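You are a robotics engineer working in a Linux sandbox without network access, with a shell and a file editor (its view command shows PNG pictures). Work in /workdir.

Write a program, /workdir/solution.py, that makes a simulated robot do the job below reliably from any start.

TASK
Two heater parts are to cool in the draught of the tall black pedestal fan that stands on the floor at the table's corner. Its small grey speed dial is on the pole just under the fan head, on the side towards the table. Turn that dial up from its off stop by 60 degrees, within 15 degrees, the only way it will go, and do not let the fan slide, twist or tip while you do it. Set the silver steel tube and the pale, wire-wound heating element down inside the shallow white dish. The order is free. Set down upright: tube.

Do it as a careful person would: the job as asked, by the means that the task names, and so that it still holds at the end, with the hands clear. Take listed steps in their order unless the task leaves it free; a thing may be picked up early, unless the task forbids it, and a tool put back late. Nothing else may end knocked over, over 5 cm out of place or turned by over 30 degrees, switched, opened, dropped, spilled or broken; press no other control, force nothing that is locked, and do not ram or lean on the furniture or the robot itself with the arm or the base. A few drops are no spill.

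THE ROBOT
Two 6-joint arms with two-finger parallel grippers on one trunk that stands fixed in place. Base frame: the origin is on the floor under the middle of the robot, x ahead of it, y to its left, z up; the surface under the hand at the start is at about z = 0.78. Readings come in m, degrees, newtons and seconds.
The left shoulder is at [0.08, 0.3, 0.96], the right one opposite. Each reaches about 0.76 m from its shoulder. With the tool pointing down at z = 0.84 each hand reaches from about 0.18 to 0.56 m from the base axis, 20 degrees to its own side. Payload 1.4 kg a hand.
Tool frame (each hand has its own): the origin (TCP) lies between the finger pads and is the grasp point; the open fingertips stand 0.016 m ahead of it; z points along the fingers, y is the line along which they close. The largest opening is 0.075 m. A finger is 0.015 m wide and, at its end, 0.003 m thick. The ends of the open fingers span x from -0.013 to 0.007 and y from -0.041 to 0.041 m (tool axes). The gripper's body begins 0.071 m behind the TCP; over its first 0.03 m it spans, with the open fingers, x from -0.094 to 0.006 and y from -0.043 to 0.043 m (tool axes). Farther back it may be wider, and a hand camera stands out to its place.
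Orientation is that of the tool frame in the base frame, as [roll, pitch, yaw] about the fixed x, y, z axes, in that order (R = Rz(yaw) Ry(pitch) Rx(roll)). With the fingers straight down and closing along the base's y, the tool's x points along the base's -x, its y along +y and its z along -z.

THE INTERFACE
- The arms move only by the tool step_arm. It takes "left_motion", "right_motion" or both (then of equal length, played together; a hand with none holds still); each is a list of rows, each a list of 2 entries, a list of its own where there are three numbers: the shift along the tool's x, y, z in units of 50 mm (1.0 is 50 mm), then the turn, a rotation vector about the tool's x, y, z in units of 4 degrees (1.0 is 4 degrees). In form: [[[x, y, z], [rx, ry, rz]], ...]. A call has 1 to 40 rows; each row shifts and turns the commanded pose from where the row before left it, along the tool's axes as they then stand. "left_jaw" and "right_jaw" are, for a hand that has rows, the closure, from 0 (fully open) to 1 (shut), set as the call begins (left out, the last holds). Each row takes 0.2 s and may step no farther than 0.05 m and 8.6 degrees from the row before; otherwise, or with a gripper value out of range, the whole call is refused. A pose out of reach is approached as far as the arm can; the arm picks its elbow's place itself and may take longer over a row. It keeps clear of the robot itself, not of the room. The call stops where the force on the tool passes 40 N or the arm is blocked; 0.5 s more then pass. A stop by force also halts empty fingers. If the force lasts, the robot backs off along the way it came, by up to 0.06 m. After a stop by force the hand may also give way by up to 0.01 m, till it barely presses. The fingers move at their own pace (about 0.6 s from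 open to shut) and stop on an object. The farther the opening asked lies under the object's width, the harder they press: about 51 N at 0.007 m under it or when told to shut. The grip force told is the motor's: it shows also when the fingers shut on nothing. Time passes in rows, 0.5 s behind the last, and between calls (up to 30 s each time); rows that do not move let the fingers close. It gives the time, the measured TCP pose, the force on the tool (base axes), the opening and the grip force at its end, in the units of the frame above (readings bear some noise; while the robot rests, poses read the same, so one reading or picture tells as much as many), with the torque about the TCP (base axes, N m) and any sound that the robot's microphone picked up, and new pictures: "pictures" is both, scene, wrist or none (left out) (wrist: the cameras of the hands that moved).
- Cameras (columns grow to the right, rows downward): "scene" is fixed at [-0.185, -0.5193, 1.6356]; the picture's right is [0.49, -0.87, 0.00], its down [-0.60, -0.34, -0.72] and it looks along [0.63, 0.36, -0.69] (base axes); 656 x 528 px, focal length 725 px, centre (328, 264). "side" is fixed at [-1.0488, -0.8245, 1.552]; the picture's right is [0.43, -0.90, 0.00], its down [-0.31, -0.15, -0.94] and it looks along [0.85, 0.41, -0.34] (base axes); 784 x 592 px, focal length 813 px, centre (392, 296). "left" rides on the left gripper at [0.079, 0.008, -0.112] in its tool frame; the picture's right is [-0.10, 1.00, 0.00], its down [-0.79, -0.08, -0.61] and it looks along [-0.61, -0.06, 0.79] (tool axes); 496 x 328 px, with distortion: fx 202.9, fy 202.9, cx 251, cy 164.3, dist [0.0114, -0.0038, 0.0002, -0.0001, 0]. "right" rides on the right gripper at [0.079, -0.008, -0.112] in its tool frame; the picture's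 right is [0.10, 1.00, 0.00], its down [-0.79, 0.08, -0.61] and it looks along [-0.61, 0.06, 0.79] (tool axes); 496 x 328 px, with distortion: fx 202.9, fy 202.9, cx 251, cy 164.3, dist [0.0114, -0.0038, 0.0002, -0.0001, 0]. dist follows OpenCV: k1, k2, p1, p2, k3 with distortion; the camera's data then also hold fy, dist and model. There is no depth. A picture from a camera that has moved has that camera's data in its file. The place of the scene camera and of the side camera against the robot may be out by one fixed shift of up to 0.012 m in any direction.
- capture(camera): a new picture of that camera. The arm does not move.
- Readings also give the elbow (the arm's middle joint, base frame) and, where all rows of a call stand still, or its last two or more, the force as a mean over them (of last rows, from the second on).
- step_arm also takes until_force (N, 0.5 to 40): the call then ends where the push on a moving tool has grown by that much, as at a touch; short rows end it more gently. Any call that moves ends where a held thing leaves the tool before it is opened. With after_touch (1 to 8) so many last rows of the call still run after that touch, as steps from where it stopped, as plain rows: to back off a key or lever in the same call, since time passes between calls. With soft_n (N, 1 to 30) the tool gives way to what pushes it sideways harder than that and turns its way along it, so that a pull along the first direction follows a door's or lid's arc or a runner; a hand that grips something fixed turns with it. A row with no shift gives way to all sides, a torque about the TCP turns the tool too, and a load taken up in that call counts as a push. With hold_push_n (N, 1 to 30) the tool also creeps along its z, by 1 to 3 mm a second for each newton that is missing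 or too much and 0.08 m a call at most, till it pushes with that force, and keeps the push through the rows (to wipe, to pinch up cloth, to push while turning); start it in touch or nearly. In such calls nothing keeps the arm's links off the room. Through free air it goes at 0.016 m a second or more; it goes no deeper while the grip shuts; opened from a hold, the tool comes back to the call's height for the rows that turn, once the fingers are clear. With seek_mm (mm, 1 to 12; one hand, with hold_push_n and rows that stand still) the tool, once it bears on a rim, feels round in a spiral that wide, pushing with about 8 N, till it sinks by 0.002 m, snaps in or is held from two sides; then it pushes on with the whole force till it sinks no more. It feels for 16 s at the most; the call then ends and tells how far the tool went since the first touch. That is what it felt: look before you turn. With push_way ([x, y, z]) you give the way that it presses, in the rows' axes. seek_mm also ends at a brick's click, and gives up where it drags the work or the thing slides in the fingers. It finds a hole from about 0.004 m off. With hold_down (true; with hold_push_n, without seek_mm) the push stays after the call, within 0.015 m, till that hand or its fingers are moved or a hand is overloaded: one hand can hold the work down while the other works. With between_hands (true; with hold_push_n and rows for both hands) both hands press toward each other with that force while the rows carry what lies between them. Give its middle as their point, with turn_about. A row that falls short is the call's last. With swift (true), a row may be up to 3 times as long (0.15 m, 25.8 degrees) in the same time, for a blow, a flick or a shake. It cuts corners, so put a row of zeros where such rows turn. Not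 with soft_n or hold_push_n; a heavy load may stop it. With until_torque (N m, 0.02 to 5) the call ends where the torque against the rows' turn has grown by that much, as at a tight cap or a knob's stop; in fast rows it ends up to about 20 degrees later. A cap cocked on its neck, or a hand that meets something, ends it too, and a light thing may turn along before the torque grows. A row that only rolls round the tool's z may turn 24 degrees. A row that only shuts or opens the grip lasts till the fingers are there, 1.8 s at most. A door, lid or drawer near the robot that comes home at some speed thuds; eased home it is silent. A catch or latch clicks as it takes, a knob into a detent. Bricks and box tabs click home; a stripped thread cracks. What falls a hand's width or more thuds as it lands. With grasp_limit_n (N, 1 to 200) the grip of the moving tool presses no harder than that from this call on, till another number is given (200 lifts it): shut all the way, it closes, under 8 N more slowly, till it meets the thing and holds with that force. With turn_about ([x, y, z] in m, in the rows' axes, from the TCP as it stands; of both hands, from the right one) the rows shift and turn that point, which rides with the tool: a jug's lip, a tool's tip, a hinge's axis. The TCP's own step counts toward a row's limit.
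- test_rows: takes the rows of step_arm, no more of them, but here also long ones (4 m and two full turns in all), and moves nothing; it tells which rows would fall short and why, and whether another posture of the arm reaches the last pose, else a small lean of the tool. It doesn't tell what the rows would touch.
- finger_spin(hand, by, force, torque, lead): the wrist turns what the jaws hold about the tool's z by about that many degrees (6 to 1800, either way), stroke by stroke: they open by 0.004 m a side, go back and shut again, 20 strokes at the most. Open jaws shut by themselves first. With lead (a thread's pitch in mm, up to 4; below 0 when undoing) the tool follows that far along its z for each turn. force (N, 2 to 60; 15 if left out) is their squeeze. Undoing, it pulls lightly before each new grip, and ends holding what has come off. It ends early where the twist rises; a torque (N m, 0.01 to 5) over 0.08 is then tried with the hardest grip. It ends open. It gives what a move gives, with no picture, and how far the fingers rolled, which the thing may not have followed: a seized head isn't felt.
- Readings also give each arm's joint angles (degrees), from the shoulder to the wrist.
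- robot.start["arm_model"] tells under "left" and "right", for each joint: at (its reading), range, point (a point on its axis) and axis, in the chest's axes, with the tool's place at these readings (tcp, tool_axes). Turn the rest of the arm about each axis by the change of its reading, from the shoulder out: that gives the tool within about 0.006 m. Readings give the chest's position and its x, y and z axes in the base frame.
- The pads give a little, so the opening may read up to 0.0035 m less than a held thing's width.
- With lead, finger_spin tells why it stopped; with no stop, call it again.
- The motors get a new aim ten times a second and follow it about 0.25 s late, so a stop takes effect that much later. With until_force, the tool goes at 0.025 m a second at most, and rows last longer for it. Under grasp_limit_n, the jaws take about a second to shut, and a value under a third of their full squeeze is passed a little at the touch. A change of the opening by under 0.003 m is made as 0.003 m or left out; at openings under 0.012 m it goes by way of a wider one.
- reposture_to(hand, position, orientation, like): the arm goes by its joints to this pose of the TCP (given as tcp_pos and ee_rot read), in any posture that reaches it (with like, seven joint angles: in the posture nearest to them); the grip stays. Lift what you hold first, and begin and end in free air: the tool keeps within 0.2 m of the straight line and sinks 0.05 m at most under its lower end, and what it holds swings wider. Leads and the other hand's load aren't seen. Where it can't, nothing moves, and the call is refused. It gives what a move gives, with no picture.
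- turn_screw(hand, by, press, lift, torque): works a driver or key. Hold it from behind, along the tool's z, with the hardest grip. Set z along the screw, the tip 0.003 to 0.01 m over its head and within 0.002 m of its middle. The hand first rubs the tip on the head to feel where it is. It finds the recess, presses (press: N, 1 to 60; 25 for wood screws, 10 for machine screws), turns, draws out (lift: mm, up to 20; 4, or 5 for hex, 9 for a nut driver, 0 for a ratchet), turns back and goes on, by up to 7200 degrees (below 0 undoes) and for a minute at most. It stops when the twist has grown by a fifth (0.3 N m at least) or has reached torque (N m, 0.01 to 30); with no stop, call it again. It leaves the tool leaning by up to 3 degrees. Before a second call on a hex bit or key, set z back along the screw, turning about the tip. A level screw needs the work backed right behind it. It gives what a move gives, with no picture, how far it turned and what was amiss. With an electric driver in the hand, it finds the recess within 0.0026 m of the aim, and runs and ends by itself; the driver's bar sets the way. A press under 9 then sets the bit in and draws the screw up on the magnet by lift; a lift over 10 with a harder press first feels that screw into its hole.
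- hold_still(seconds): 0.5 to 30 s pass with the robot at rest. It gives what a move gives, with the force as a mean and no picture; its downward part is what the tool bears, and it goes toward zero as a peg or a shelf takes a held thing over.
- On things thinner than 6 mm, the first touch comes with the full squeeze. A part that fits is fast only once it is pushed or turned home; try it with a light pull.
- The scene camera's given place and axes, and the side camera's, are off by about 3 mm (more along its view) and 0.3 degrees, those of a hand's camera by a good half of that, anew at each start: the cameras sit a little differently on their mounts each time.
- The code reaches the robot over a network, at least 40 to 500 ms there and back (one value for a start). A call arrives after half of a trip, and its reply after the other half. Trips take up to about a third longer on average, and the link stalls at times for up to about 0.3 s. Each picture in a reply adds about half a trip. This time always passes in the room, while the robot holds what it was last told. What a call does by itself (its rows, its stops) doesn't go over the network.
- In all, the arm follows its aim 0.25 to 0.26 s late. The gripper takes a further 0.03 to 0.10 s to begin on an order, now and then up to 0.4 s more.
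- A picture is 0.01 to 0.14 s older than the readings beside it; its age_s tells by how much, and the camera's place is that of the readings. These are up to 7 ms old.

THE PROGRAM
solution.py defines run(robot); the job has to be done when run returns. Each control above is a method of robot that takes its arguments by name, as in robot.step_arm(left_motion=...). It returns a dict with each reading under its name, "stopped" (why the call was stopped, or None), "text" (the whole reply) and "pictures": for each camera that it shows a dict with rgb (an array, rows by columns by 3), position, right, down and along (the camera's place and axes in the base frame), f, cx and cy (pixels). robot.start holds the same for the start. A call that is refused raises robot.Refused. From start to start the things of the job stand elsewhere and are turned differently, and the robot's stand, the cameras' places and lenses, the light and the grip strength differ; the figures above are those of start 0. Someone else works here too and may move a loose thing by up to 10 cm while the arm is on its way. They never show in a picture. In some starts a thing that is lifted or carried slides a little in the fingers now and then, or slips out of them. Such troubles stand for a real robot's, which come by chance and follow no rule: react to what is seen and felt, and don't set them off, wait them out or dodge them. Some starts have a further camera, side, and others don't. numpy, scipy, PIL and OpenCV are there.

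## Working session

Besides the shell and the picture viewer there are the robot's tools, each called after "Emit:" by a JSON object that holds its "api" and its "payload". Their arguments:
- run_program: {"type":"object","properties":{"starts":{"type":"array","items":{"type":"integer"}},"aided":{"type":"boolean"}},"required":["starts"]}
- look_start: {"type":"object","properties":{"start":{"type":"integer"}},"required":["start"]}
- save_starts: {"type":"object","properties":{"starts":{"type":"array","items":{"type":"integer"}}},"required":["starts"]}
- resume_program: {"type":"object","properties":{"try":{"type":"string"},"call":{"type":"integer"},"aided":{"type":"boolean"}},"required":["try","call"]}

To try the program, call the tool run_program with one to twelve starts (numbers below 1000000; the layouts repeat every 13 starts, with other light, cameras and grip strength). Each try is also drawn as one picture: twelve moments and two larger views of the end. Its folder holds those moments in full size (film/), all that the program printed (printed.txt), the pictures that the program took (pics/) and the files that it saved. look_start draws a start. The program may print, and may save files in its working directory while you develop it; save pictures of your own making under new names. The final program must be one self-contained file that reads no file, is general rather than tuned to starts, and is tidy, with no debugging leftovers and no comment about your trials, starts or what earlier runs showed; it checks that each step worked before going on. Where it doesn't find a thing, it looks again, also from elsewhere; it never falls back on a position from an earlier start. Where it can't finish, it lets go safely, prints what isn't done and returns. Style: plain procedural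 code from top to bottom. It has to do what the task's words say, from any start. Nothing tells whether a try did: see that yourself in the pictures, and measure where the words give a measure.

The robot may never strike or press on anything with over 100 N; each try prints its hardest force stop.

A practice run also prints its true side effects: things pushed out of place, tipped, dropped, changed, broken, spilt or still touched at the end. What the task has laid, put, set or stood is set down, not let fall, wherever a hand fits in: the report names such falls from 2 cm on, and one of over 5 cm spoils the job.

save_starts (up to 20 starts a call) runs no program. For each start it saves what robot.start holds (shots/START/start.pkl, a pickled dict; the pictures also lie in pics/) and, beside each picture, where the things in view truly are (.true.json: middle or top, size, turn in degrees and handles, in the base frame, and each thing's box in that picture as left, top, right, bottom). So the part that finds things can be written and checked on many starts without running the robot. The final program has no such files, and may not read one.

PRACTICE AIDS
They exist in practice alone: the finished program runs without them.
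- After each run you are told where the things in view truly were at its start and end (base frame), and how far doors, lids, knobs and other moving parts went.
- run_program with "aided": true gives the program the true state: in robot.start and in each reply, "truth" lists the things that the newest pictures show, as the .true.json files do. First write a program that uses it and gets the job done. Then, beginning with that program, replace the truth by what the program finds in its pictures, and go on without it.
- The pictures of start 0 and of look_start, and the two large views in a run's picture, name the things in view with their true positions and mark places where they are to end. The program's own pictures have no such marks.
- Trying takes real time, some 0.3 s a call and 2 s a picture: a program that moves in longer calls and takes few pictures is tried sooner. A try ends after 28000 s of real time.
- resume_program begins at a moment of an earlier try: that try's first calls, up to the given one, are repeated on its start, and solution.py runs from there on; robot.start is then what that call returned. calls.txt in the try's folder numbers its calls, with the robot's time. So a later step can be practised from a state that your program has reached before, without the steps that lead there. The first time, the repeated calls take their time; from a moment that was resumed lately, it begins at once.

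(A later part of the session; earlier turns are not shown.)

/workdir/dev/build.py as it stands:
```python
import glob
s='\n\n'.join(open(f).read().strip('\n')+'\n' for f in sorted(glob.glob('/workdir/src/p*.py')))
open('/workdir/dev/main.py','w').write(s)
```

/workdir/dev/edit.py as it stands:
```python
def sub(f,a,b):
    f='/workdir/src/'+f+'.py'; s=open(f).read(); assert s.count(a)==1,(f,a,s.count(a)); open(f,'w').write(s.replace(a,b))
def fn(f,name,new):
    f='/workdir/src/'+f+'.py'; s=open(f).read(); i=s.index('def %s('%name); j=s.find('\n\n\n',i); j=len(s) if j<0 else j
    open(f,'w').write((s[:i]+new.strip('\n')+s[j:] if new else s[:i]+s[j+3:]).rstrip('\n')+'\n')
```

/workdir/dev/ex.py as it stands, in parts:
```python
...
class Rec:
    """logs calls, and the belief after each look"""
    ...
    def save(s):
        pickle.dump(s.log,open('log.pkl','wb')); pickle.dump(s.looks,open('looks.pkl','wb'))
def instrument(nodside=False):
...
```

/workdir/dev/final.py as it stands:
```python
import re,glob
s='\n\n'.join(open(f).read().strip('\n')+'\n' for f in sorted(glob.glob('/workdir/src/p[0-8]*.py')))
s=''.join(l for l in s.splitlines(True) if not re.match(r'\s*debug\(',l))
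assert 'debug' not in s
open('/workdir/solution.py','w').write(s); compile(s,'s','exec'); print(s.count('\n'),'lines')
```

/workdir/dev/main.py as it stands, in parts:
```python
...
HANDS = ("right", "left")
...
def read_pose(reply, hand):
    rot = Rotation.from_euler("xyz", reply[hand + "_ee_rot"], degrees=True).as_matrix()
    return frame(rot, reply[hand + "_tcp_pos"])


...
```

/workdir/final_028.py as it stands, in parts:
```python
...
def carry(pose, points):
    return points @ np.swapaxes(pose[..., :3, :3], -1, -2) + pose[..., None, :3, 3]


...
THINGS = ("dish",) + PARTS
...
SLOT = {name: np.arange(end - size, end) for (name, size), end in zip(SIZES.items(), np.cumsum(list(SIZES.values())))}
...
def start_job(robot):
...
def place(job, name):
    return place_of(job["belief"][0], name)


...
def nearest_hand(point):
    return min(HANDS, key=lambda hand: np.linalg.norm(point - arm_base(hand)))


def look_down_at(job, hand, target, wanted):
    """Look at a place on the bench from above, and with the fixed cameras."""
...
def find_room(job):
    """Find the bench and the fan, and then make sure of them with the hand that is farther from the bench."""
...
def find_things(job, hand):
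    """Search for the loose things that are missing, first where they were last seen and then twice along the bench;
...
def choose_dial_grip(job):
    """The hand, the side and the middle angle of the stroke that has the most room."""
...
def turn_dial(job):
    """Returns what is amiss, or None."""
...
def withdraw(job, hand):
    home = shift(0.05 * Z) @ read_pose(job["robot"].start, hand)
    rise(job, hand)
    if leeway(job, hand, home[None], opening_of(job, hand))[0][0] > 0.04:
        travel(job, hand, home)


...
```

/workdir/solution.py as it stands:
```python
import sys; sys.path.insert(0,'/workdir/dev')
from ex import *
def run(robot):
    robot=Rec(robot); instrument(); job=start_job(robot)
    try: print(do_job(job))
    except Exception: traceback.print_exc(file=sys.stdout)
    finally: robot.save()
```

```bash
cd /workdir/dev; cat > solution_dial.py <<'EOF'
import sys,os; sys.path.insert(0,'/workdir/dev')
from ex import *
def run(robot):
    robot=Rec(robot); instrument(); job=start_job(robot); n=int(os.getcwd().split('start')[-1]); mode=0 if n in (58,60) else n%4
    try:
        find_room(job); hand=nearest_hand(carry(place(job,"bench"),np.array([[0.3,-0.18,0]]))[0])
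        look_down_at(job,hand,carry(place(job,"bench"),np.array([[0.2,-0.15,0]]))[0],THINGS); find_things(job,hand)
        if mode==1: job['belief'][0][SLOT['fan'][2]]+=5*(-1)**(n//4)
        s0,r0=main.stroke_dial,main.read_dial; c={'s':0,'r':0}
        def stroke(job,hand,side,middle,deg):
            c['s']+=1; m=s0(job,hand,side,middle,deg-17*(mode>=2 and c['s']==1)); print('round',round(deg,1),'made',round(m,1),'click',job['clicked']); return m
        def read(job,hand,side):
            a=r0(job,hand,side); T=job['reply'].get('truth',[]); print('pointer',a,'true',[t['now'] for t in T if 'dial' in t['name']])
            return a-18*(mode==3) if a is not None else a
        main.stroke_dial,main.read_dial=stroke,read
        h=choose_dial_grip(job)[1]; print('mode',mode,h,'amiss',turn_dial(job),'fan',job['belief'][0][SLOT['fan']][:3]); withdraw(job,h)
    except Exception: traceback.print_exc(file=sys.stdout)
    finally: robot.save()
EOF
cp solution_dial.py ../solution.py
```

```text
(no output)
```

Emit:
{"api": "run_program", "payload": {"starts": [58,60,45,46,47,49,50,51,53,54,55,57], "aided": true}}

```text
start 58: the program ran to its end; ended at 151 s after 52 calls; force stops 0; side effects: none; picture: runs/034_start58/film.png
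truly, at the start (base frame, m): second line fan speed dial middle [0.624, -0.469, 0.955], turned to 0.0 degrees (shut 0.0, open 180.0); returned heating element middle [0.189, -0.627, 0.795], turned 18.0 degrees; counting dish top [0.339, -0.817, 0.784], turned -134.0 degrees; sample heater tube middle [0.134, -0.554, 0.827], turned -130.0 degrees; counting dish middle [0.339, -0.817, 0.797], turned -134.0 degrees
truly, at the end (base frame, m): second line fan speed dial middle [0.624, -0.469, 0.955], turned to 60.2 degrees (shut 0.0, open 180.0); returned heating element middle [0.189, -0.627, 0.795], turned 18.0 degrees; counting dish top [0.339, -0.817, 0.784], turned -134.0 degrees; sample heater tube middle [0.134, -0.554, 0.827], turned -130.0 degrees; counting dish middle [0.339, -0.817, 0.797], turned -134.0 degrees
truly, parts that move: second line fan speed dial turns from 0 (shut) to 180 (open) degrees: 0 at the start, 0 to 61 on the way, 60.2 at the end; second line fan head turns from -12 (shut) to 16 (open) degrees: 0.1 at the start, 0.1 to 0.7 on the way, 0.7 at the end; second line fan rotor turns from 0 (shut) to 360 (open) degrees: -0 at the start, -0 to 152021 on the way, 152021 at the end
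round 65 made 59.6 click True
pointer 59 true [60.4]
mode 0 right amiss None fan [   0.642   -0.423 -104.969]

start 60: the program ran to its end; ended at 137 s after 46 calls; force stops 0; side effects: none; picture: runs/034_start60/film.png
truly, at the start (base frame, m): second line fan speed dial middle [0.673, 0.16, 0.955], turned to 0.0 degrees (shut 0.0, open 180.0); returned heating element middle [0.357, -0.251, 0.795], turned -175.0 degrees; counting dish top [0.61, -0.414, 0.784], turned 179.0 degrees; sample heater tube middle [0.386, -0.435, 0.827], turned -140.0 degrees; counting dish middle [0.61, -0.414, 0.797], turned 179.0 degrees
truly, at the end (base frame, m): second line fan speed dial middle [0.673, 0.16, 0.955], turned to 60.4 degrees (shut 0.0, open 180.0); returned heating element middle [0.357, -0.251, 0.795], turned -175.0 degrees; counting dish top [0.61, -0.414, 0.784], turned 179.0 degrees; sample heater tube middle [0.386, -0.435, 0.827], turned -140.0 degrees; counting dish middle [0.61, -0.414, 0.797], turned 179.0 degrees
truly, parts that move: second line fan speed dial turns from 0 (shut) to 180 (open) degrees: 0 at the start, 0 to 61.2 on the way, 60.4 at the end; second line fan head turns from -12 (shut) to 16 (open) degrees: 0.1 at the start, 0.1 to 0.6 on the way, 0.6 at the end; second line fan rotor turns from 0 (shut) to 360 (open) degrees: -0 at the start, -0 to 121496 on the way, 121496 at the end
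round 65 made 59.6 click True
pointer 59 true [60.6]
mode 0 right amiss None fan [  0.652   0.2   -60.596]

start 45: the program ran to its end; ended at 149 s after 51 calls; force stops 0; side effects: none; picture: runs/034_start45/film.png
truly, at the start (base frame, m): second line fan speed dial middle [0.624, -0.469, 0.955], turned to 0.0 degrees (shut 0.0, open 180.0); returned heating element middle [0.189, -0.627, 0.795], turned 18.0 degrees; counting dish top [0.339, -0.817, 0.784], turned -134.0 degrees; sample heater tube middle [0.134, -0.554, 0.827], turned -130.0 degrees; counting dish middle [0.339, -0.817, 0.797], turned -134.0 degrees
truly, at the end (base frame, m): second line fan speed dial middle [0.624, -0.469, 0.955], turned to 60.2 degrees (shut 0.0, open 180.0); returned heating element middle [0.189, -0.627, 0.795], turned 18.0 degrees; counting dish top [0.339, -0.817, 0.784], turned -134.0 degrees; sample heater tube middle [0.134, -0.554, 0.827], turned -130.0 degrees; counting dish middle [0.339, -0.817, 0.797], turned -134.0 degrees
truly, parts that move: second line fan speed dial turns from 0 (shut) to 180 (open) degrees: 0 at the start, 0 to 60.5 on the way, 60.2 at the end; second line fan head turns from -12 (shut) to 16 (open) degrees: 0.1 at the start, 0.1 to 0.7 on the way, 0.7 at the end; second line fan rotor turns from 0 (shut) to 360 (open) degrees: -0 at the start, -0 to 149463 on the way, 149463 at the end
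round 65 made 59.6 click True
pointer 56 true [60.3]
mode 1 right amiss None fan [   0.643   -0.42  -103.541]

start 46: the program ran to its end; ended at 182 s after 63 calls; force stops 0; side effects: none; picture: runs/034_start46/film.png
truly, at the start (base frame, m): second line fan speed dial middle [0.723, 0.16, 0.955], turned to 0.0 degrees (shut 0.0, open 180.0); returned heating element middle [0.564, -0.289, 0.795], turned 65.0 degrees; counting dish top [0.752, -0.4, 0.784], turned 34.0 degrees; sample heater tube middle [0.477, -0.392, 0.827], turned -32.0 degrees; counting dish middle [0.752, -0.4, 0.797], turned 34.0 degrees
truly, at the end (base frame, m): second line fan speed dial middle [0.723, 0.16, 0.955], turned to 60.3 degrees (shut 0.0, open 180.0); returned heating element middle [0.564, -0.289, 0.795], turned 65.0 degrees; counting dish top [0.752, -0.4, 0.784], turned 34.0 degrees; sample heater tube middle [0.477, -0.392, 0.827], turned -32.0 degrees; counting dish middle [0.752, -0.4, 0.797], turned 34.0 degrees
truly, parts that move: second line fan speed dial turns from 0 (shut) to 180 (open) degrees: 0 at the start, 0 to 61.1 on the way, 60.3 at the end; second line fan head turns from -12 (shut) to 16 (open) degrees: 0.1 at the start, 0.1 to 1.1 on the way, 1.1 at the end; second line fan rotor turns from 0 (shut) to 360 (open) degrees: -0 at the start, -0 to 271151 on the way, 271151 at the end
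round 65 made 48.0 click False
pointer 50 true [48.2]
round 15 made 13.1 click True
pointer 61 true [60.4]
mode 2 left amiss None fan [  0.702   0.2   -60.428]

start 47: the program ran to its end; ended at 181 s after 63 calls; force stops 0; side effects: none; picture: runs/034_start47/film.png
truly, at the start (base frame, m): second line fan speed dial middle [0.673, 0.16, 0.955], turned to 0.0 degrees (shut 0.0, open 180.0); returned heating element middle [0.357, -0.251, 0.795], turned -175.0 degrees; counting dish top [0.61, -0.414, 0.784], turned 179.0 degrees; sample heater tube middle [0.386, -0.435, 0.827], turned -140.0 degrees; counting dish middle [0.61, -0.414, 0.797], turned 179.0 degrees
truly, at the end (base frame, m): second line fan speed dial middle [0.673, 0.16, 0.955], turned to 59.7 degrees (shut 0.0, open 180.0); returned heating element middle [0.357, -0.251, 0.795], turned -175.0 degrees; counting dish top [0.61, -0.414, 0.784], turned 179.0 degrees; sample heater tube middle [0.386, -0.435, 0.827], turned -140.0 degrees; counting dish middle [0.61, -0.414, 0.797], turned 179.0 degrees
truly, parts that move: second line fan speed dial turns from 0 (shut) to 180 (open) degrees: 0 at the start, 0 to 59.7 on the way, 59.7 at the end; second line fan head turns from -12 (shut) to 16 (open) degrees: 0.1 at the start, 0.1 to 1.1 on the way, 1.1 at the end; second line fan rotor turns from 0 (shut) to 360 (open) degrees: -0 at the start, -0 to 273420 on the way, 273420 at the end
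round 65 made 48.0 click False
pointer 44 true [48.4]
round 39 made 9.8 click True
pointer 56 true [59.4]
mode 3 right amiss None fan [  0.652   0.2   -60.22 ]

start 49: the program ran to its end; ended at 149 s after 48 calls; force stops 0; side effects: none; picture: runs/034_start49/film.png
truly, at the start (base frame, m): second line fan speed dial middle [0.623, 0.16, 0.955], turned to 0.0 degrees (shut 0.0, open 180.0); returned heating element middle [0.348, -0.253, 0.795], turned 82.0 degrees; counting dish top [0.553, -0.425, 0.784], turned 8.0 degrees; sample heater tube middle [0.517, -0.268, 0.827], turned -56.0 degrees; counting dish middle [0.553, -0.425, 0.797], turned 8.0 degrees
truly, at the end (base frame, m): second line fan speed dial middle [0.623, 0.16, 0.955], turned to 59.8 degrees (shut 0.0, open 180.0); returned heating element middle [0.348, -0.253, 0.795], turned 82.0 degrees; counting dish top [0.553, -0.425, 0.784], turned 8.0 degrees; sample heater tube middle [0.517, -0.268, 0.827], turned -56.0 degrees; counting dish middle [0.553, -0.425, 0.797], turned 8.0 degrees
truly, parts that move: second line fan speed dial turns from 0 (shut) to 180 (open) degrees: 0 at the start, 0 to 59.8 on the way, 59.8 at the end; second line fan head turns from -12 (shut) to 16 (open) degrees: 0.1 at the start, 0.1 to 0.7 on the way, 0.7 at the end; second line fan rotor turns from 0 (shut) to 360 (open) degrees: -0 at the start, -0 to 148473 on the way, 148473 at the end
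round 65 made 59.6 click True
pointer 57 true [59.7]
mode 1 right amiss None fan [  0.603   0.198 -60.149]

start 50: the program ran to its end; ended at 172 s after 58 calls; force stops 0; side effects: none; picture: runs/034_start50/film.png
truly, at the start (base frame, m): second line fan speed dial middle [0.623, 0.06, 0.955], turned to 0.0 degrees (shut 0.0, open 180.0); returned heating element middle [0.436, -0.466, 0.795], turned 31.0 degrees; counting dish top [0.655, -0.44, 0.784], turned 7.0 degrees; sample heater tube middle [0.315, -0.493, 0.827], turned 134.0 degrees; counting dish middle [0.655, -0.44, 0.797], turned 7.0 degrees
truly, at the end (base frame, m): second line fan speed dial middle [0.623, 0.06, 0.955], turned to 60.4 degrees (shut 0.0, open 180.0); returned heating element middle [0.436, -0.466, 0.795], turned 31.0 degrees; counting dish top [0.655, -0.44, 0.784], turned 7.0 degrees; sample heater tube middle [0.315, -0.493, 0.827], turned 134.0 degrees; second line fan head middle [0.691, -0.058, 1.166], turned to 1.1 degrees (shut -12.0, open 16.0); second line fan rotor middle [0.701, -0.074, 1.166], turned to 260425.7 degrees (shut 0.0, open 360.0)
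truly, parts that move: second line fan speed dial turns from 0 (shut) to 180 (open) degrees: 0 at the start, 0 to 60.7 on the way, 60.4 at the end; second line fan rotor turns from 0 (shut) to 360 (open) degrees: -0 at the start, -0 to 260426 on the way, 260426 at the end; second line fan head turns from -12 (shut) to 16 (open) degrees: 0.1 at the start, 0.1 to 1.1 on the way, 1.1 at the end
round 65 made 48.0 click False
pointer 38 true [47.9]
round 27 made 11.8 click True
pointer 54 true [60.4]
mode 2 right amiss None fan [  0.6     0.098 -60.32 ]

start 51: the program ran to its end; ended at 179 s after 62 calls; force stops 0; side effects: none; picture: runs/034_start51/film.png
truly, at the start (base frame, m): second line fan speed dial middle [0.773, 0.31, 0.955], turned to 0.0 degrees (shut 0.0, open 180.0); returned heating element middle [0.562, -0.087, 0.795], turned -167.0 degrees; counting dish top [0.76, -0.25, 0.784], turned -99.0 degrees; sample heater tube middle [0.531, -0.153, 0.827], turned -27.0 degrees; counting dish middle [0.76, -0.25, 0.797], turned -99.0 degrees
truly, at the end (base frame, m): second line fan speed dial middle [0.773, 0.31, 0.955], turned to 60.2 degrees (shut 0.0, open 180.0); returned heating element middle [0.562, -0.087, 0.795], turned -167.0 degrees; counting dish top [0.76, -0.25, 0.784], turned -99.0 degrees; sample heater tube middle [0.531, -0.153, 0.827], turned -27.0 degrees; counting dish middle [0.76, -0.25, 0.797], turned -99.0 degrees
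truly, parts that move: second line fan speed dial turns from 0 (shut) to 180 (open) degrees: 0 at the start, 0 to 61.4 on the way, 60.2 at the end; second line fan head turns from -12 (shut) to 16 (open) degrees: 0.1 at the start, 0.1 to 1.1 on the way, 1.1 at the end; second line fan rotor turns from 0 (shut) to 360 (open) degrees: -0 at the start, -0 to 276637 on the way, 276637 at the end
round 65 made 48.0 click False
pointer 50 true [48.7]
round 33 made 12.4 click True
pointer 57 true [60.3]
mode 3 left amiss None fan [  0.752   0.352 -60.5  ]

start 53: the program ran to its end; ended at 151 s after 51 calls; force stops 0; side effects: none; picture: runs/034_start53/film.png
truly, at the start (base frame, m): second line fan speed dial middle [0.573, 0.01, 0.955], turned to 0.0 degrees (shut 0.0, open 180.0); returned heating element middle [0.319, -0.424, 0.795], turned 7.0 degrees; counting dish top [0.752, -0.483, 0.784], turned 166.0 degrees; sample heater tube middle [0.421, -0.545, 0.827], turned -158.0 degrees; counting dish middle [0.752, -0.483, 0.797], turned 166.0 degrees
truly, at the end (base frame, m): second line fan speed dial middle [0.573, 0.01, 0.955], turned to 60.1 degrees (shut 0.0, open 180.0); returned heating element middle [0.319, -0.424, 0.795], turned 7.0 degrees; counting dish top [0.752, -0.483, 0.784], turned 166.0 degrees; sample heater tube middle [0.421, -0.545, 0.827], turned -158.0 degrees; counting dish middle [0.752, -0.483, 0.797], turned 166.0 degrees
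truly, parts that move: second line fan speed dial turns from 0 (shut) to 180 (open) degrees: 0 at the start, 0 to 60.3 on the way, 60.1 at the end; second line fan head turns from -12 (shut) to 16 (open) degrees: 0.1 at the start, 0.1 to 0.7 on the way, 0.7 at the end; second line fan rotor turns from 0 (shut) to 360 (open) degrees: -0 at the start, -0 to 131891 on the way, 131891 at the end
round 65 made 59.6 click True
pointer 63 true [60.2]
mode 1 right amiss None fan [  0.555   0.049 -60.118]

start 54: the program ran to its end; ended at 183 s after 58 calls; force stops 0; side effects: none; picture: runs/034_start54/film.png
truly, at the start (base frame, m): second line fan speed dial middle [0.573, 0.11, 0.955], turned to 0.0 degrees (shut 0.0, open 180.0); returned heating element middle [0.354, -0.353, 0.795], turned 135.0 degrees; counting dish top [0.599, -0.406, 0.784], turned -97.0 degrees; sample heater tube middle [0.459, -0.402, 0.827], turned -125.0 degrees; counting dish middle [0.599, -0.406, 0.797], turned -97.0 degrees
truly, at the end (base frame, m): second line fan speed dial middle [0.573, 0.11, 0.955], turned to 59.9 degrees (shut 0.0, open 180.0); returned heating element middle [0.354, -0.353, 0.795], turned 135.0 degrees; counting dish top [0.599, -0.406, 0.784], turned -97.0 degrees; sample heater tube middle [0.459, -0.402, 0.827], turned -125.0 degrees; counting dish middle [0.599, -0.406, 0.797], turned -97.0 degrees; second line fan rotor middle [0.651, -0.025, 1.165], turned to 315040.7 degrees (shut 0.0, open 360.0); second line fan head middle [0.641, -0.008, 1.166], turned to 1.3 degrees (shut -12.0, open 16.0)
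truly, parts that move: second line fan speed dial turns from 0 (shut) to 180 (open) degrees: 0 at the start, 0 to 59.9 on the way, 59.9 at the end; second line fan head turns from -12 (shut) to 16 (open) degrees: 0.1 at the start, 0.1 to 1.3 on the way, 1.3 at the end; second line fan rotor turns from 0 (shut) to 360 (open) degrees: -0 at the start, -0 to 315041 on the way, 315041 at the end
round 65 made 48.0 click False
pointer 49 true [48.7]
round 16 made 10.0 click True
pointer 61 true [59.8]
mode 2 right amiss None fan [  0.552   0.15  -60.333]

start 55: the program ran to its end; ended at 188 s after 61 calls; force stops 0; side effects: none; picture: runs/034_start55/film.png
truly, at the start (base frame, m): second line fan speed dial middle [0.623, 0.16, 0.955], turned to 0.0 degrees (shut 0.0, open 180.0); returned heating element middle [0.313, -0.29, 0.795], turned -155.0 degrees; counting dish top [0.57, -0.314, 0.784], turned 52.0 degrees; sample heater tube middle [0.41, -0.373, 0.827], turned -169.0 degrees; counting dish middle [0.57, -0.314, 0.797], turned 52.0 degrees
truly, at the end (base frame, m): second line fan speed dial middle [0.623, 0.16, 0.955], turned to 59.9 degrees (shut 0.0, open 180.0); returned heating element middle [0.313, -0.29, 0.795], turned -155.0 degrees; counting dish top [0.57, -0.314, 0.784], turned 52.0 degrees; sample heater tube middle [0.41, -0.373, 0.827], turned -169.0 degrees; counting dish middle [0.57, -0.314, 0.797], turned 52.0 degrees
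truly, parts that move: second line fan speed dial turns from 0 (shut) to 180 (open) degrees: 0 at the start, 0 to 60.8 on the way, 59.9 at the end; second line fan head turns from -12 (shut) to 16 (open) degrees: 0.1 at the start, 0.1 to 1.2 on the way, 1.2 at the end; second line fan rotor turns from 0 (shut) to 360 (open) degrees: -0 at the start, -0 to 279813 on the way, 279813 at the end
round 65 made 48.0 click False
pointer 41 true [47.6]
round 42 made 13.1 click True
pointer 56 true [59.9]
mode 3 right amiss None fan [  0.603   0.199 -60.371]

start 57: the program ran to its end; ended at 146 s after 49 calls; force stops 0; side effects: none; picture: runs/034_start57/film.png
truly, at the start (base frame, m): second line fan speed dial middle [0.773, 0.31, 0.955], turned to 0.0 degrees (shut 0.0, open 180.0); returned heating element middle [0.595, -0.252, 0.795], turned 42.0 degrees; counting dish top [0.755, -0.187, 0.784], turned -105.0 degrees; sample heater tube middle [0.451, -0.307, 0.827], turned -74.0 degrees; counting dish middle [0.755, -0.187, 0.797], turned -105.0 degrees
truly, at the end (base frame, m): second line fan speed dial middle [0.773, 0.31, 0.955], turned to 59.9 degrees (shut 0.0, open 180.0); returned heating element middle [0.595, -0.252, 0.795], turned 42.0 degrees; counting dish top [0.755, -0.187, 0.784], turned -105.0 degrees; sample heater tube middle [0.451, -0.307, 0.827], turned -74.0 degrees; counting dish middle [0.755, -0.187, 0.797], turned -105.0 degrees
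truly, parts that move: second line fan speed dial turns from 0 (shut) to 180 (open) degrees: 0 at the start, 0 to 59.9 on the way, 59.9 at the end; second line fan head turns from -12 (shut) to 16 (open) degrees: 0.1 at the start, 0.1 to 0.7 on the way, 0.7 at the end; second line fan rotor turns from 0 (shut) to 360 (open) degrees: -0 at the start, -0 to 128591 on the way, 128591 at the end
round 65 made 59.6 click True
pointer 59 true [59.9]
mode 1 left amiss None fan [  0.755   0.35  -60.373]
```

```bash
cd /workdir/dev; python final.py; cd ..; python -m pyflakes solution.py 2>&1 | head; awk 'length>125{print FILENAME": "FNR": "length}' solution.py; grep -nE "debug|open\(|pickle|truth|start [0-9]|trial|clicks" solution.py | head; python - <<'EOF'
import ast,re
s=open('/workdir/solution.py').read(); t=ast.parse(s)
names=[n.name for n in t.body if isinstance(n,ast.FunctionDef)]+[x.id for n in t.body if isinstance(n,ast.Assign) for tt in n.targets for x in ast.walk(tt) if isinstance(x,ast.Name)]
print('unused',[n for n in names if len(re.findall(r'\b%s\b'%n,s))<2 and n!='run'])
print('dups',[n for n in set(names) if names.count(n)>1])
EOF
diff final_028.py solution.py | head -220; grep -h afresh runs/034_*/debug.txt | cut -c1-150 | head -40
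```

```text
1720 lines
python3.13: No module named pyflakes
solution.py: 825: 126
unused []
dups []
79a80,84
> def near(a, b, metres, degrees):
>     distance, angle = apart(a, b)
>     return distance < metres and angle < degrees
> 
> 
820c825
<             "held": None, "grip": None, "set down": set(), "fallen": set(), "clicks": 0, "rng": np.random.default_rng(0),
---
>             "held": None, "grip": None, "set down": set(), "fallen": set(), "clicked": False, "rng": np.random.default_rng(0),
887,888c892,894
< def send(job, hand, poses, opening=None, **options):
<     """Command these poses, one a row unless a step is too long for that. Returns why the arm stopped, or None."""
---
> def send(job, hand, poses, opening=None, until_click=False, **options):
>     """Command these poses, one a row unless a step is too long for that; to stop at a click, only two rows a call.
>     Returns why the arm stopped, or None."""
895c901
<     for batch in np.array_split(poses, (len(poses) + 39) // 40):
---
>     for batch in np.array_split(poses, np.ceil(len(poses) / (2 if until_click else 40))):
902c908
<         job["clicks"] += "click" in str(reply.get("heard"))
---
>         job["clicked"] |= "click" in str(reply.get("heard"))
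906a913,914
>         if until_click and job["clicked"]:
>             return "click"
1092a1101,1111
> def fit_guesses(belief, views, name, known, guesses):
>     """The fits that these guesses of an object's place lead to, the best first."""
>     beliefs = [assume(belief, SLOT[name], guess, spread_of(name, guess)) for guess in guesses]
>     return sorted((align(guessed, views, [name], known + [name]) for guessed in beliefs), key=lambda fit: -fit[1])
> 
> 
> def fan_turned(state):
>     """Guesses round the fan's place in this state. Its cage can be taken to face a little aside."""
>     return values_of(place_of(state, "fan") @ flat(0, 0, np.arange(-12, 13, 4), 0))
> 
> 
1103,1104c1122,1124
<     beliefs = [assume(belief, SLOT[name], guess, spread_of(name, guess)) for guess in guesses]
<     fits = [align(guessed, views, [name], known + [name]) for guessed in beliefs]
---
>     fits = fit_guesses(belief, views, name, known, guesses)
>     if name == "fan":
>         fits += fit_guesses(belief, views, name, known, fan_turned(fits[0][0][0]))
1257c1277
< DIAL_TURN, DIAL_STROKE, DIAL_OPENING = 60, 22, 0.044
---
> DIAL_TURN, DETENT_PITCH, DIAL_STROKE, DIAL_OPENING, DIAL_GRIP_FORCE = 60, 60, 22, 0.044, 50
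1278,1279c1298,1300
< def watch_fan(job, hand):
<     """Look at the fan with a hand's camera. Returns the picture, or None if the fan was not recognised in it."""
---
> def watch_fan(job, hand, afresh=False):
>     """Look at the fan with a hand's camera; afresh, this picture may overrule the earlier ones as to the fan's place.
>     Returns the picture, or None if the fan was not recognised in it."""
1281c1302,1307
<     belief, _, tally = align(job["belief"], views, ["fan"], job["known"])
---
>     belief, score, tally = align(job["belief"], views, ["fan"], job["known"])
>     if afresh:
>         others = [name for name in job["known"] if name != "fan"]
>         fit = fit_guesses(job["belief"], views, "fan", others, fan_turned(belief[0]))[0]
>         if fit[1] > score + 5 and not near(place_of(fit[0][0], "fan"), place_of(belief[0], "fan"), 0.01, 2):
>             belief, _, tally = fit
1289,1290c1315,1316
< def go_to_dial_view(job, hand, side, room):
<     """Bring the camera to where it sees the face of the dial."""
---
> def view_dial(job, hand, side, room):
>     """Bring the camera to where it sees the face of the dial. Returns its picture, or None."""
1295c1321,1322
<     return go_to_view(job, hand, carry(fan, knob[None]), carry(fan, knob + offsets), merits, room, posture, 13)
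---
>     arrived = go_to_view(job, hand, carry(fan, knob[None]), carry(fan, knob + offsets), merits, room, posture, 13)
>     return watch_fan(job, hand, True) if arrived else None
1315c1342
<         view = watch_fan(job, hand) if go_to_dial_view(job, hand, side, 0.015) else None
---
>         view = view_dial(job, hand, side, 0.015)
1324,1326c1351,1353
<     """Turn the dial by this much in short strokes. Returns how much of it the hand has made with a good grip."""
<     count = int(np.ceil(abs(1.04 * degrees) / DIAL_STROKE))
<     swings = middle + np.linspace(-0.52, 0.52, 9) * degrees / count
---
>     """Turn the dial by this much in short strokes, but no farther than to a click. Returns by about how much it did."""
>     count = int(np.ceil(abs(degrees) / DIAL_STROKE))
>     swings = middle + np.linspace(-0.5, 0.5, 9) * degrees / count
1334c1361
<     made, swing = 0, swings[0]
---
>     made, grips, reached = 0, dial_grip(job, side, swings), 0
1336c1363
<         if swing != swings[0] and follow(job, hand, dial_grip(job, side, swings[::-1][1:]), 0.04):
---
>         if reached > 0 and follow(job, hand, grips[:reached][::-1], 0.04):
1338,1343c1365,1370
<         swing = swings[0]
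<         settle(job, hand, dial_grip(job, side, swing))
<         set_jaws(job, hand, 0, 6, grasp_limit_n=30)
<         held = abs(opening_of(job, hand) - 2 * DIAL_RADIUS) < 0.005
<         if held:
<             held, swing = not follow(job, hand, dial_grip(job, side, swings[1:]), 0.03), swings[-1]
---
>         settle(job, hand, grips[0])
>         set_jaws(job, hand, 0, 6, grasp_limit_n=DIAL_GRIP_FORCE)
>         missed = abs(opening_of(job, hand) - 2 * DIAL_RADIUS) > 0.005
>         stopped = missed or follow(job, hand, grips[1:], 0.03, until_click=True)
>         reached = np.argmin(apart(grips, tool_pose(job, hand))[1])
>         made += swings[reached] - swings[0]
1345c1372
<         if not held:
---
>         if stopped or job["clicked"]:
1347,1348c1374
<         made += degrees / count
<     glide(job, hand, dial_grip(job, side, swing, 0.08), 0.05)
---
>     glide(job, hand, dial_grip(job, side, swings[reached], 0.08), 0.05)
1353c1379,1380
<     """Returns what is amiss, or None."""
---
>     """Each round aims a little beyond the setting, to be sure of its detent. After a click, the pointer only has to
>     tell which detent the dial is in. Returns what is amiss, or None."""
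1358c1385
<     if not any(go_to_dial_view(job, hand, side, 0.035) and watch_fan(job, hand) for _ in range(4)):
---
>     if not any(view_dial(job, hand, side, 0.035) for _ in range(4)):
1361,1365c1388,1392
<     for _ in range(5):
<         clicks = job["clicks"]
<         made = stroke_dial(job, hand, side, choose_dial_grip(job)[3], DIAL_TURN - angle)
<         seen, in_detent = read_dial(job, hand, side), job["clicks"] > clicks
<         if seen is None and not in_detent:
---
>     for _ in range(6):
>         job["clicked"] = False
>         made = stroke_dial(job, hand, side, choose_dial_grip(job)[3], DIAL_TURN - angle + 5 * np.sign(DIAL_TURN - angle))
>         seen = read_dial(job, hand, side)
>         if seen is None and not job["clicked"]:
1368c1395,1397
<         if abs(angle - DIAL_TURN) < (20 if in_detent else 7):
---
>         if job["clicked"]:
>             angle = DETENT_PITCH * round(angle / DETENT_PITCH)
>         if abs(angle - DIAL_TURN) < 7:
1502,1506d1530
< 
< 
< def near(a, b, metres, degrees):
<     distance, angle = apart(a, b)
<     return distance < metres and angle < degrees
afresh 38 68 [   0.647   -0.42  -103.678    0.      -0.032   -0.069] [   0.643   -0.423 -109.909    0.      -0.041   -0.061]
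afresh 66 66 [   0.642   -0.421 -103.833    0.      -0.035   -0.073] [   0.643   -0.42  -103.541    0.      -0.034   -0.069]
afresh 78 80 [  0.704   0.202 -60.543   0.      0.006  -0.001] [  0.702   0.201 -60.408   0.      0.009   0.002]
afresh 53 58 [  0.702   0.201 -61.33    0.     -0.     -0.014] [  0.702   0.2   -60.419   0.      0.002  -0.01 ]
afresh 65 66 [  0.702   0.201 -60.612   0.     -0.001  -0.018] [  0.702   0.2   -60.428   0.      0.     -0.015]
afresh 72 81 [  0.656   0.203 -60.303   0.      0.078  -0.013] [  0.652   0.2   -60.235  -0.      0.078  -0.012]
afresh 74 76 [  0.652   0.202 -59.957   0.      0.074  -0.016] [  0.652   0.2   -60.224   0.      0.075  -0.015]
afresh 71 73 [  0.65    0.203 -59.902   0.      0.073  -0.019] [  0.652   0.2   -60.22    0.      0.074  -0.016]
afresh 39 84 [  0.602   0.2   -60.244   0.      0.04    0.002] [  0.601   0.2   -55.178   0.      0.037   0.006]
afresh 76 76 [  0.604   0.198 -60.334   0.      0.044  -0.003] [  0.603   0.198 -60.149   0.      0.041   0.001]
afresh 75 80 [  0.599   0.104 -60.306   0.      0.062  -0.04 ] [  0.6     0.098 -60.341   0.      0.058  -0.044]
afresh 76 78 [  0.602   0.099 -60.799   0.      0.064  -0.041] [  0.6     0.098 -60.333   0.      0.059  -0.045]
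afresh 69 73 [  0.599   0.101 -60.31    0.      0.058  -0.046] [  0.6     0.098 -60.32    0.      0.058  -0.045]
afresh 72 74 [  0.752   0.357 -60.186  -0.     -0.002   0.013] [  0.752   0.352 -60.532  -0.     -0.      0.013]
afresh 74 75 [  0.751   0.354 -60.353  -0.     -0.001   0.014] [  0.752   0.352 -60.51   -0.      0.001   0.015]
afresh 70 72 [  0.751   0.353 -60.346  -0.     -0.      0.015] [  0.752   0.352 -60.5    -0.      0.001   0.015]
afresh 41 68 [  0.554   0.048 -59.784  -0.     -0.005  -0.029] [  0.552   0.049 -65.718  -0.     -0.013  -0.028]
afresh 76 77 [  0.555   0.048 -60.605  -0.     -0.003  -0.027] [  0.555   0.049 -60.118  -0.     -0.003  -0.028]
afresh 75 75 [  0.552   0.151 -61.339  -0.      0.003  -0.004] [  0.551   0.151 -60.334  -0.      0.005  -0.004]
afresh 63 63 [  0.554   0.148 -60.587  -0.      0.006  -0.001] [  0.551   0.15  -60.338  -0.      0.005  -0.002]
afresh 63 67 [  0.554   0.148 -60.266  -0.      0.008  -0.001] [  0.552   0.15  -60.333  -0.      0.008  -0.001]
afresh 63 75 [  0.609   0.203 -60.458   0.      0.023  -0.007] [  0.603   0.199 -60.407   0.      0.021  -0.006]
afresh 67 66 [  0.603   0.2   -59.918   0.      0.027  -0.002] [  0.603   0.199 -60.379   0.      0.025  -0.005]
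afresh 70 71 [  0.604   0.199 -60.152   0.      0.026  -0.011] [  0.603   0.199 -60.371   0.      0.026  -0.007]
afresh 49 72 [  0.755   0.348 -60.328   0.     -0.024   0.024] [  0.752   0.349 -55.058   0.     -0.026   0.023]
afresh 61 63 [  0.755   0.352 -59.763   0.     -0.025   0.022] [  0.755   0.35  -60.373   0.     -0.026   0.023]
afresh 76 79 [   0.645   -0.419 -104.164    0.      -0.013   -0.043] [   0.642   -0.423 -104.99     0.      -0.012   -0.043]
afresh 71 72 [   0.641   -0.422 -103.997    0.      -0.015   -0.045] [   0.642   -0.423 -104.979    0.      -0.016   -0.042]
afresh 69 72 [   0.642   -0.42  -104.139    0.      -0.016   -0.045] [   0.642   -0.423 -104.969    0.      -0.017   -0.043]
afresh 71 75 [  0.654   0.199 -60.641  -0.      0.086  -0.023] [  0.652   0.2   -60.61   -0.      0.084  -0.023]
afresh 61 62 [  0.654   0.199 -60.58   -0.      0.081  -0.025] [  0.652   0.2   -60.596  -0.      0.081  -0.025]
```

```bash
cd /workdir/dev; python - <<'EOF'
from edit import *
sub('p3','''"fallen": set(), "clicked": False, "rng": np.random.default_rng(0),
            "command": {hand: read_pose(reply, hand) for hand in HANDS},''','''"fallen": set(), "clicked": False,
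            "rng": np.random.default_rng(0), "command": {hand: read_pose(reply, hand) for hand in HANDS},''')
EOF
python build.py; python final.py; cd ..; awk 'length>125{print FILENAME": "FNR": "length}' solution.py; python -c "import solution; print('imports')"; rm -rf __pycache__; cp solution.py final_035.py; cp -r src src_035
```

```text
1720 lines
imports
```

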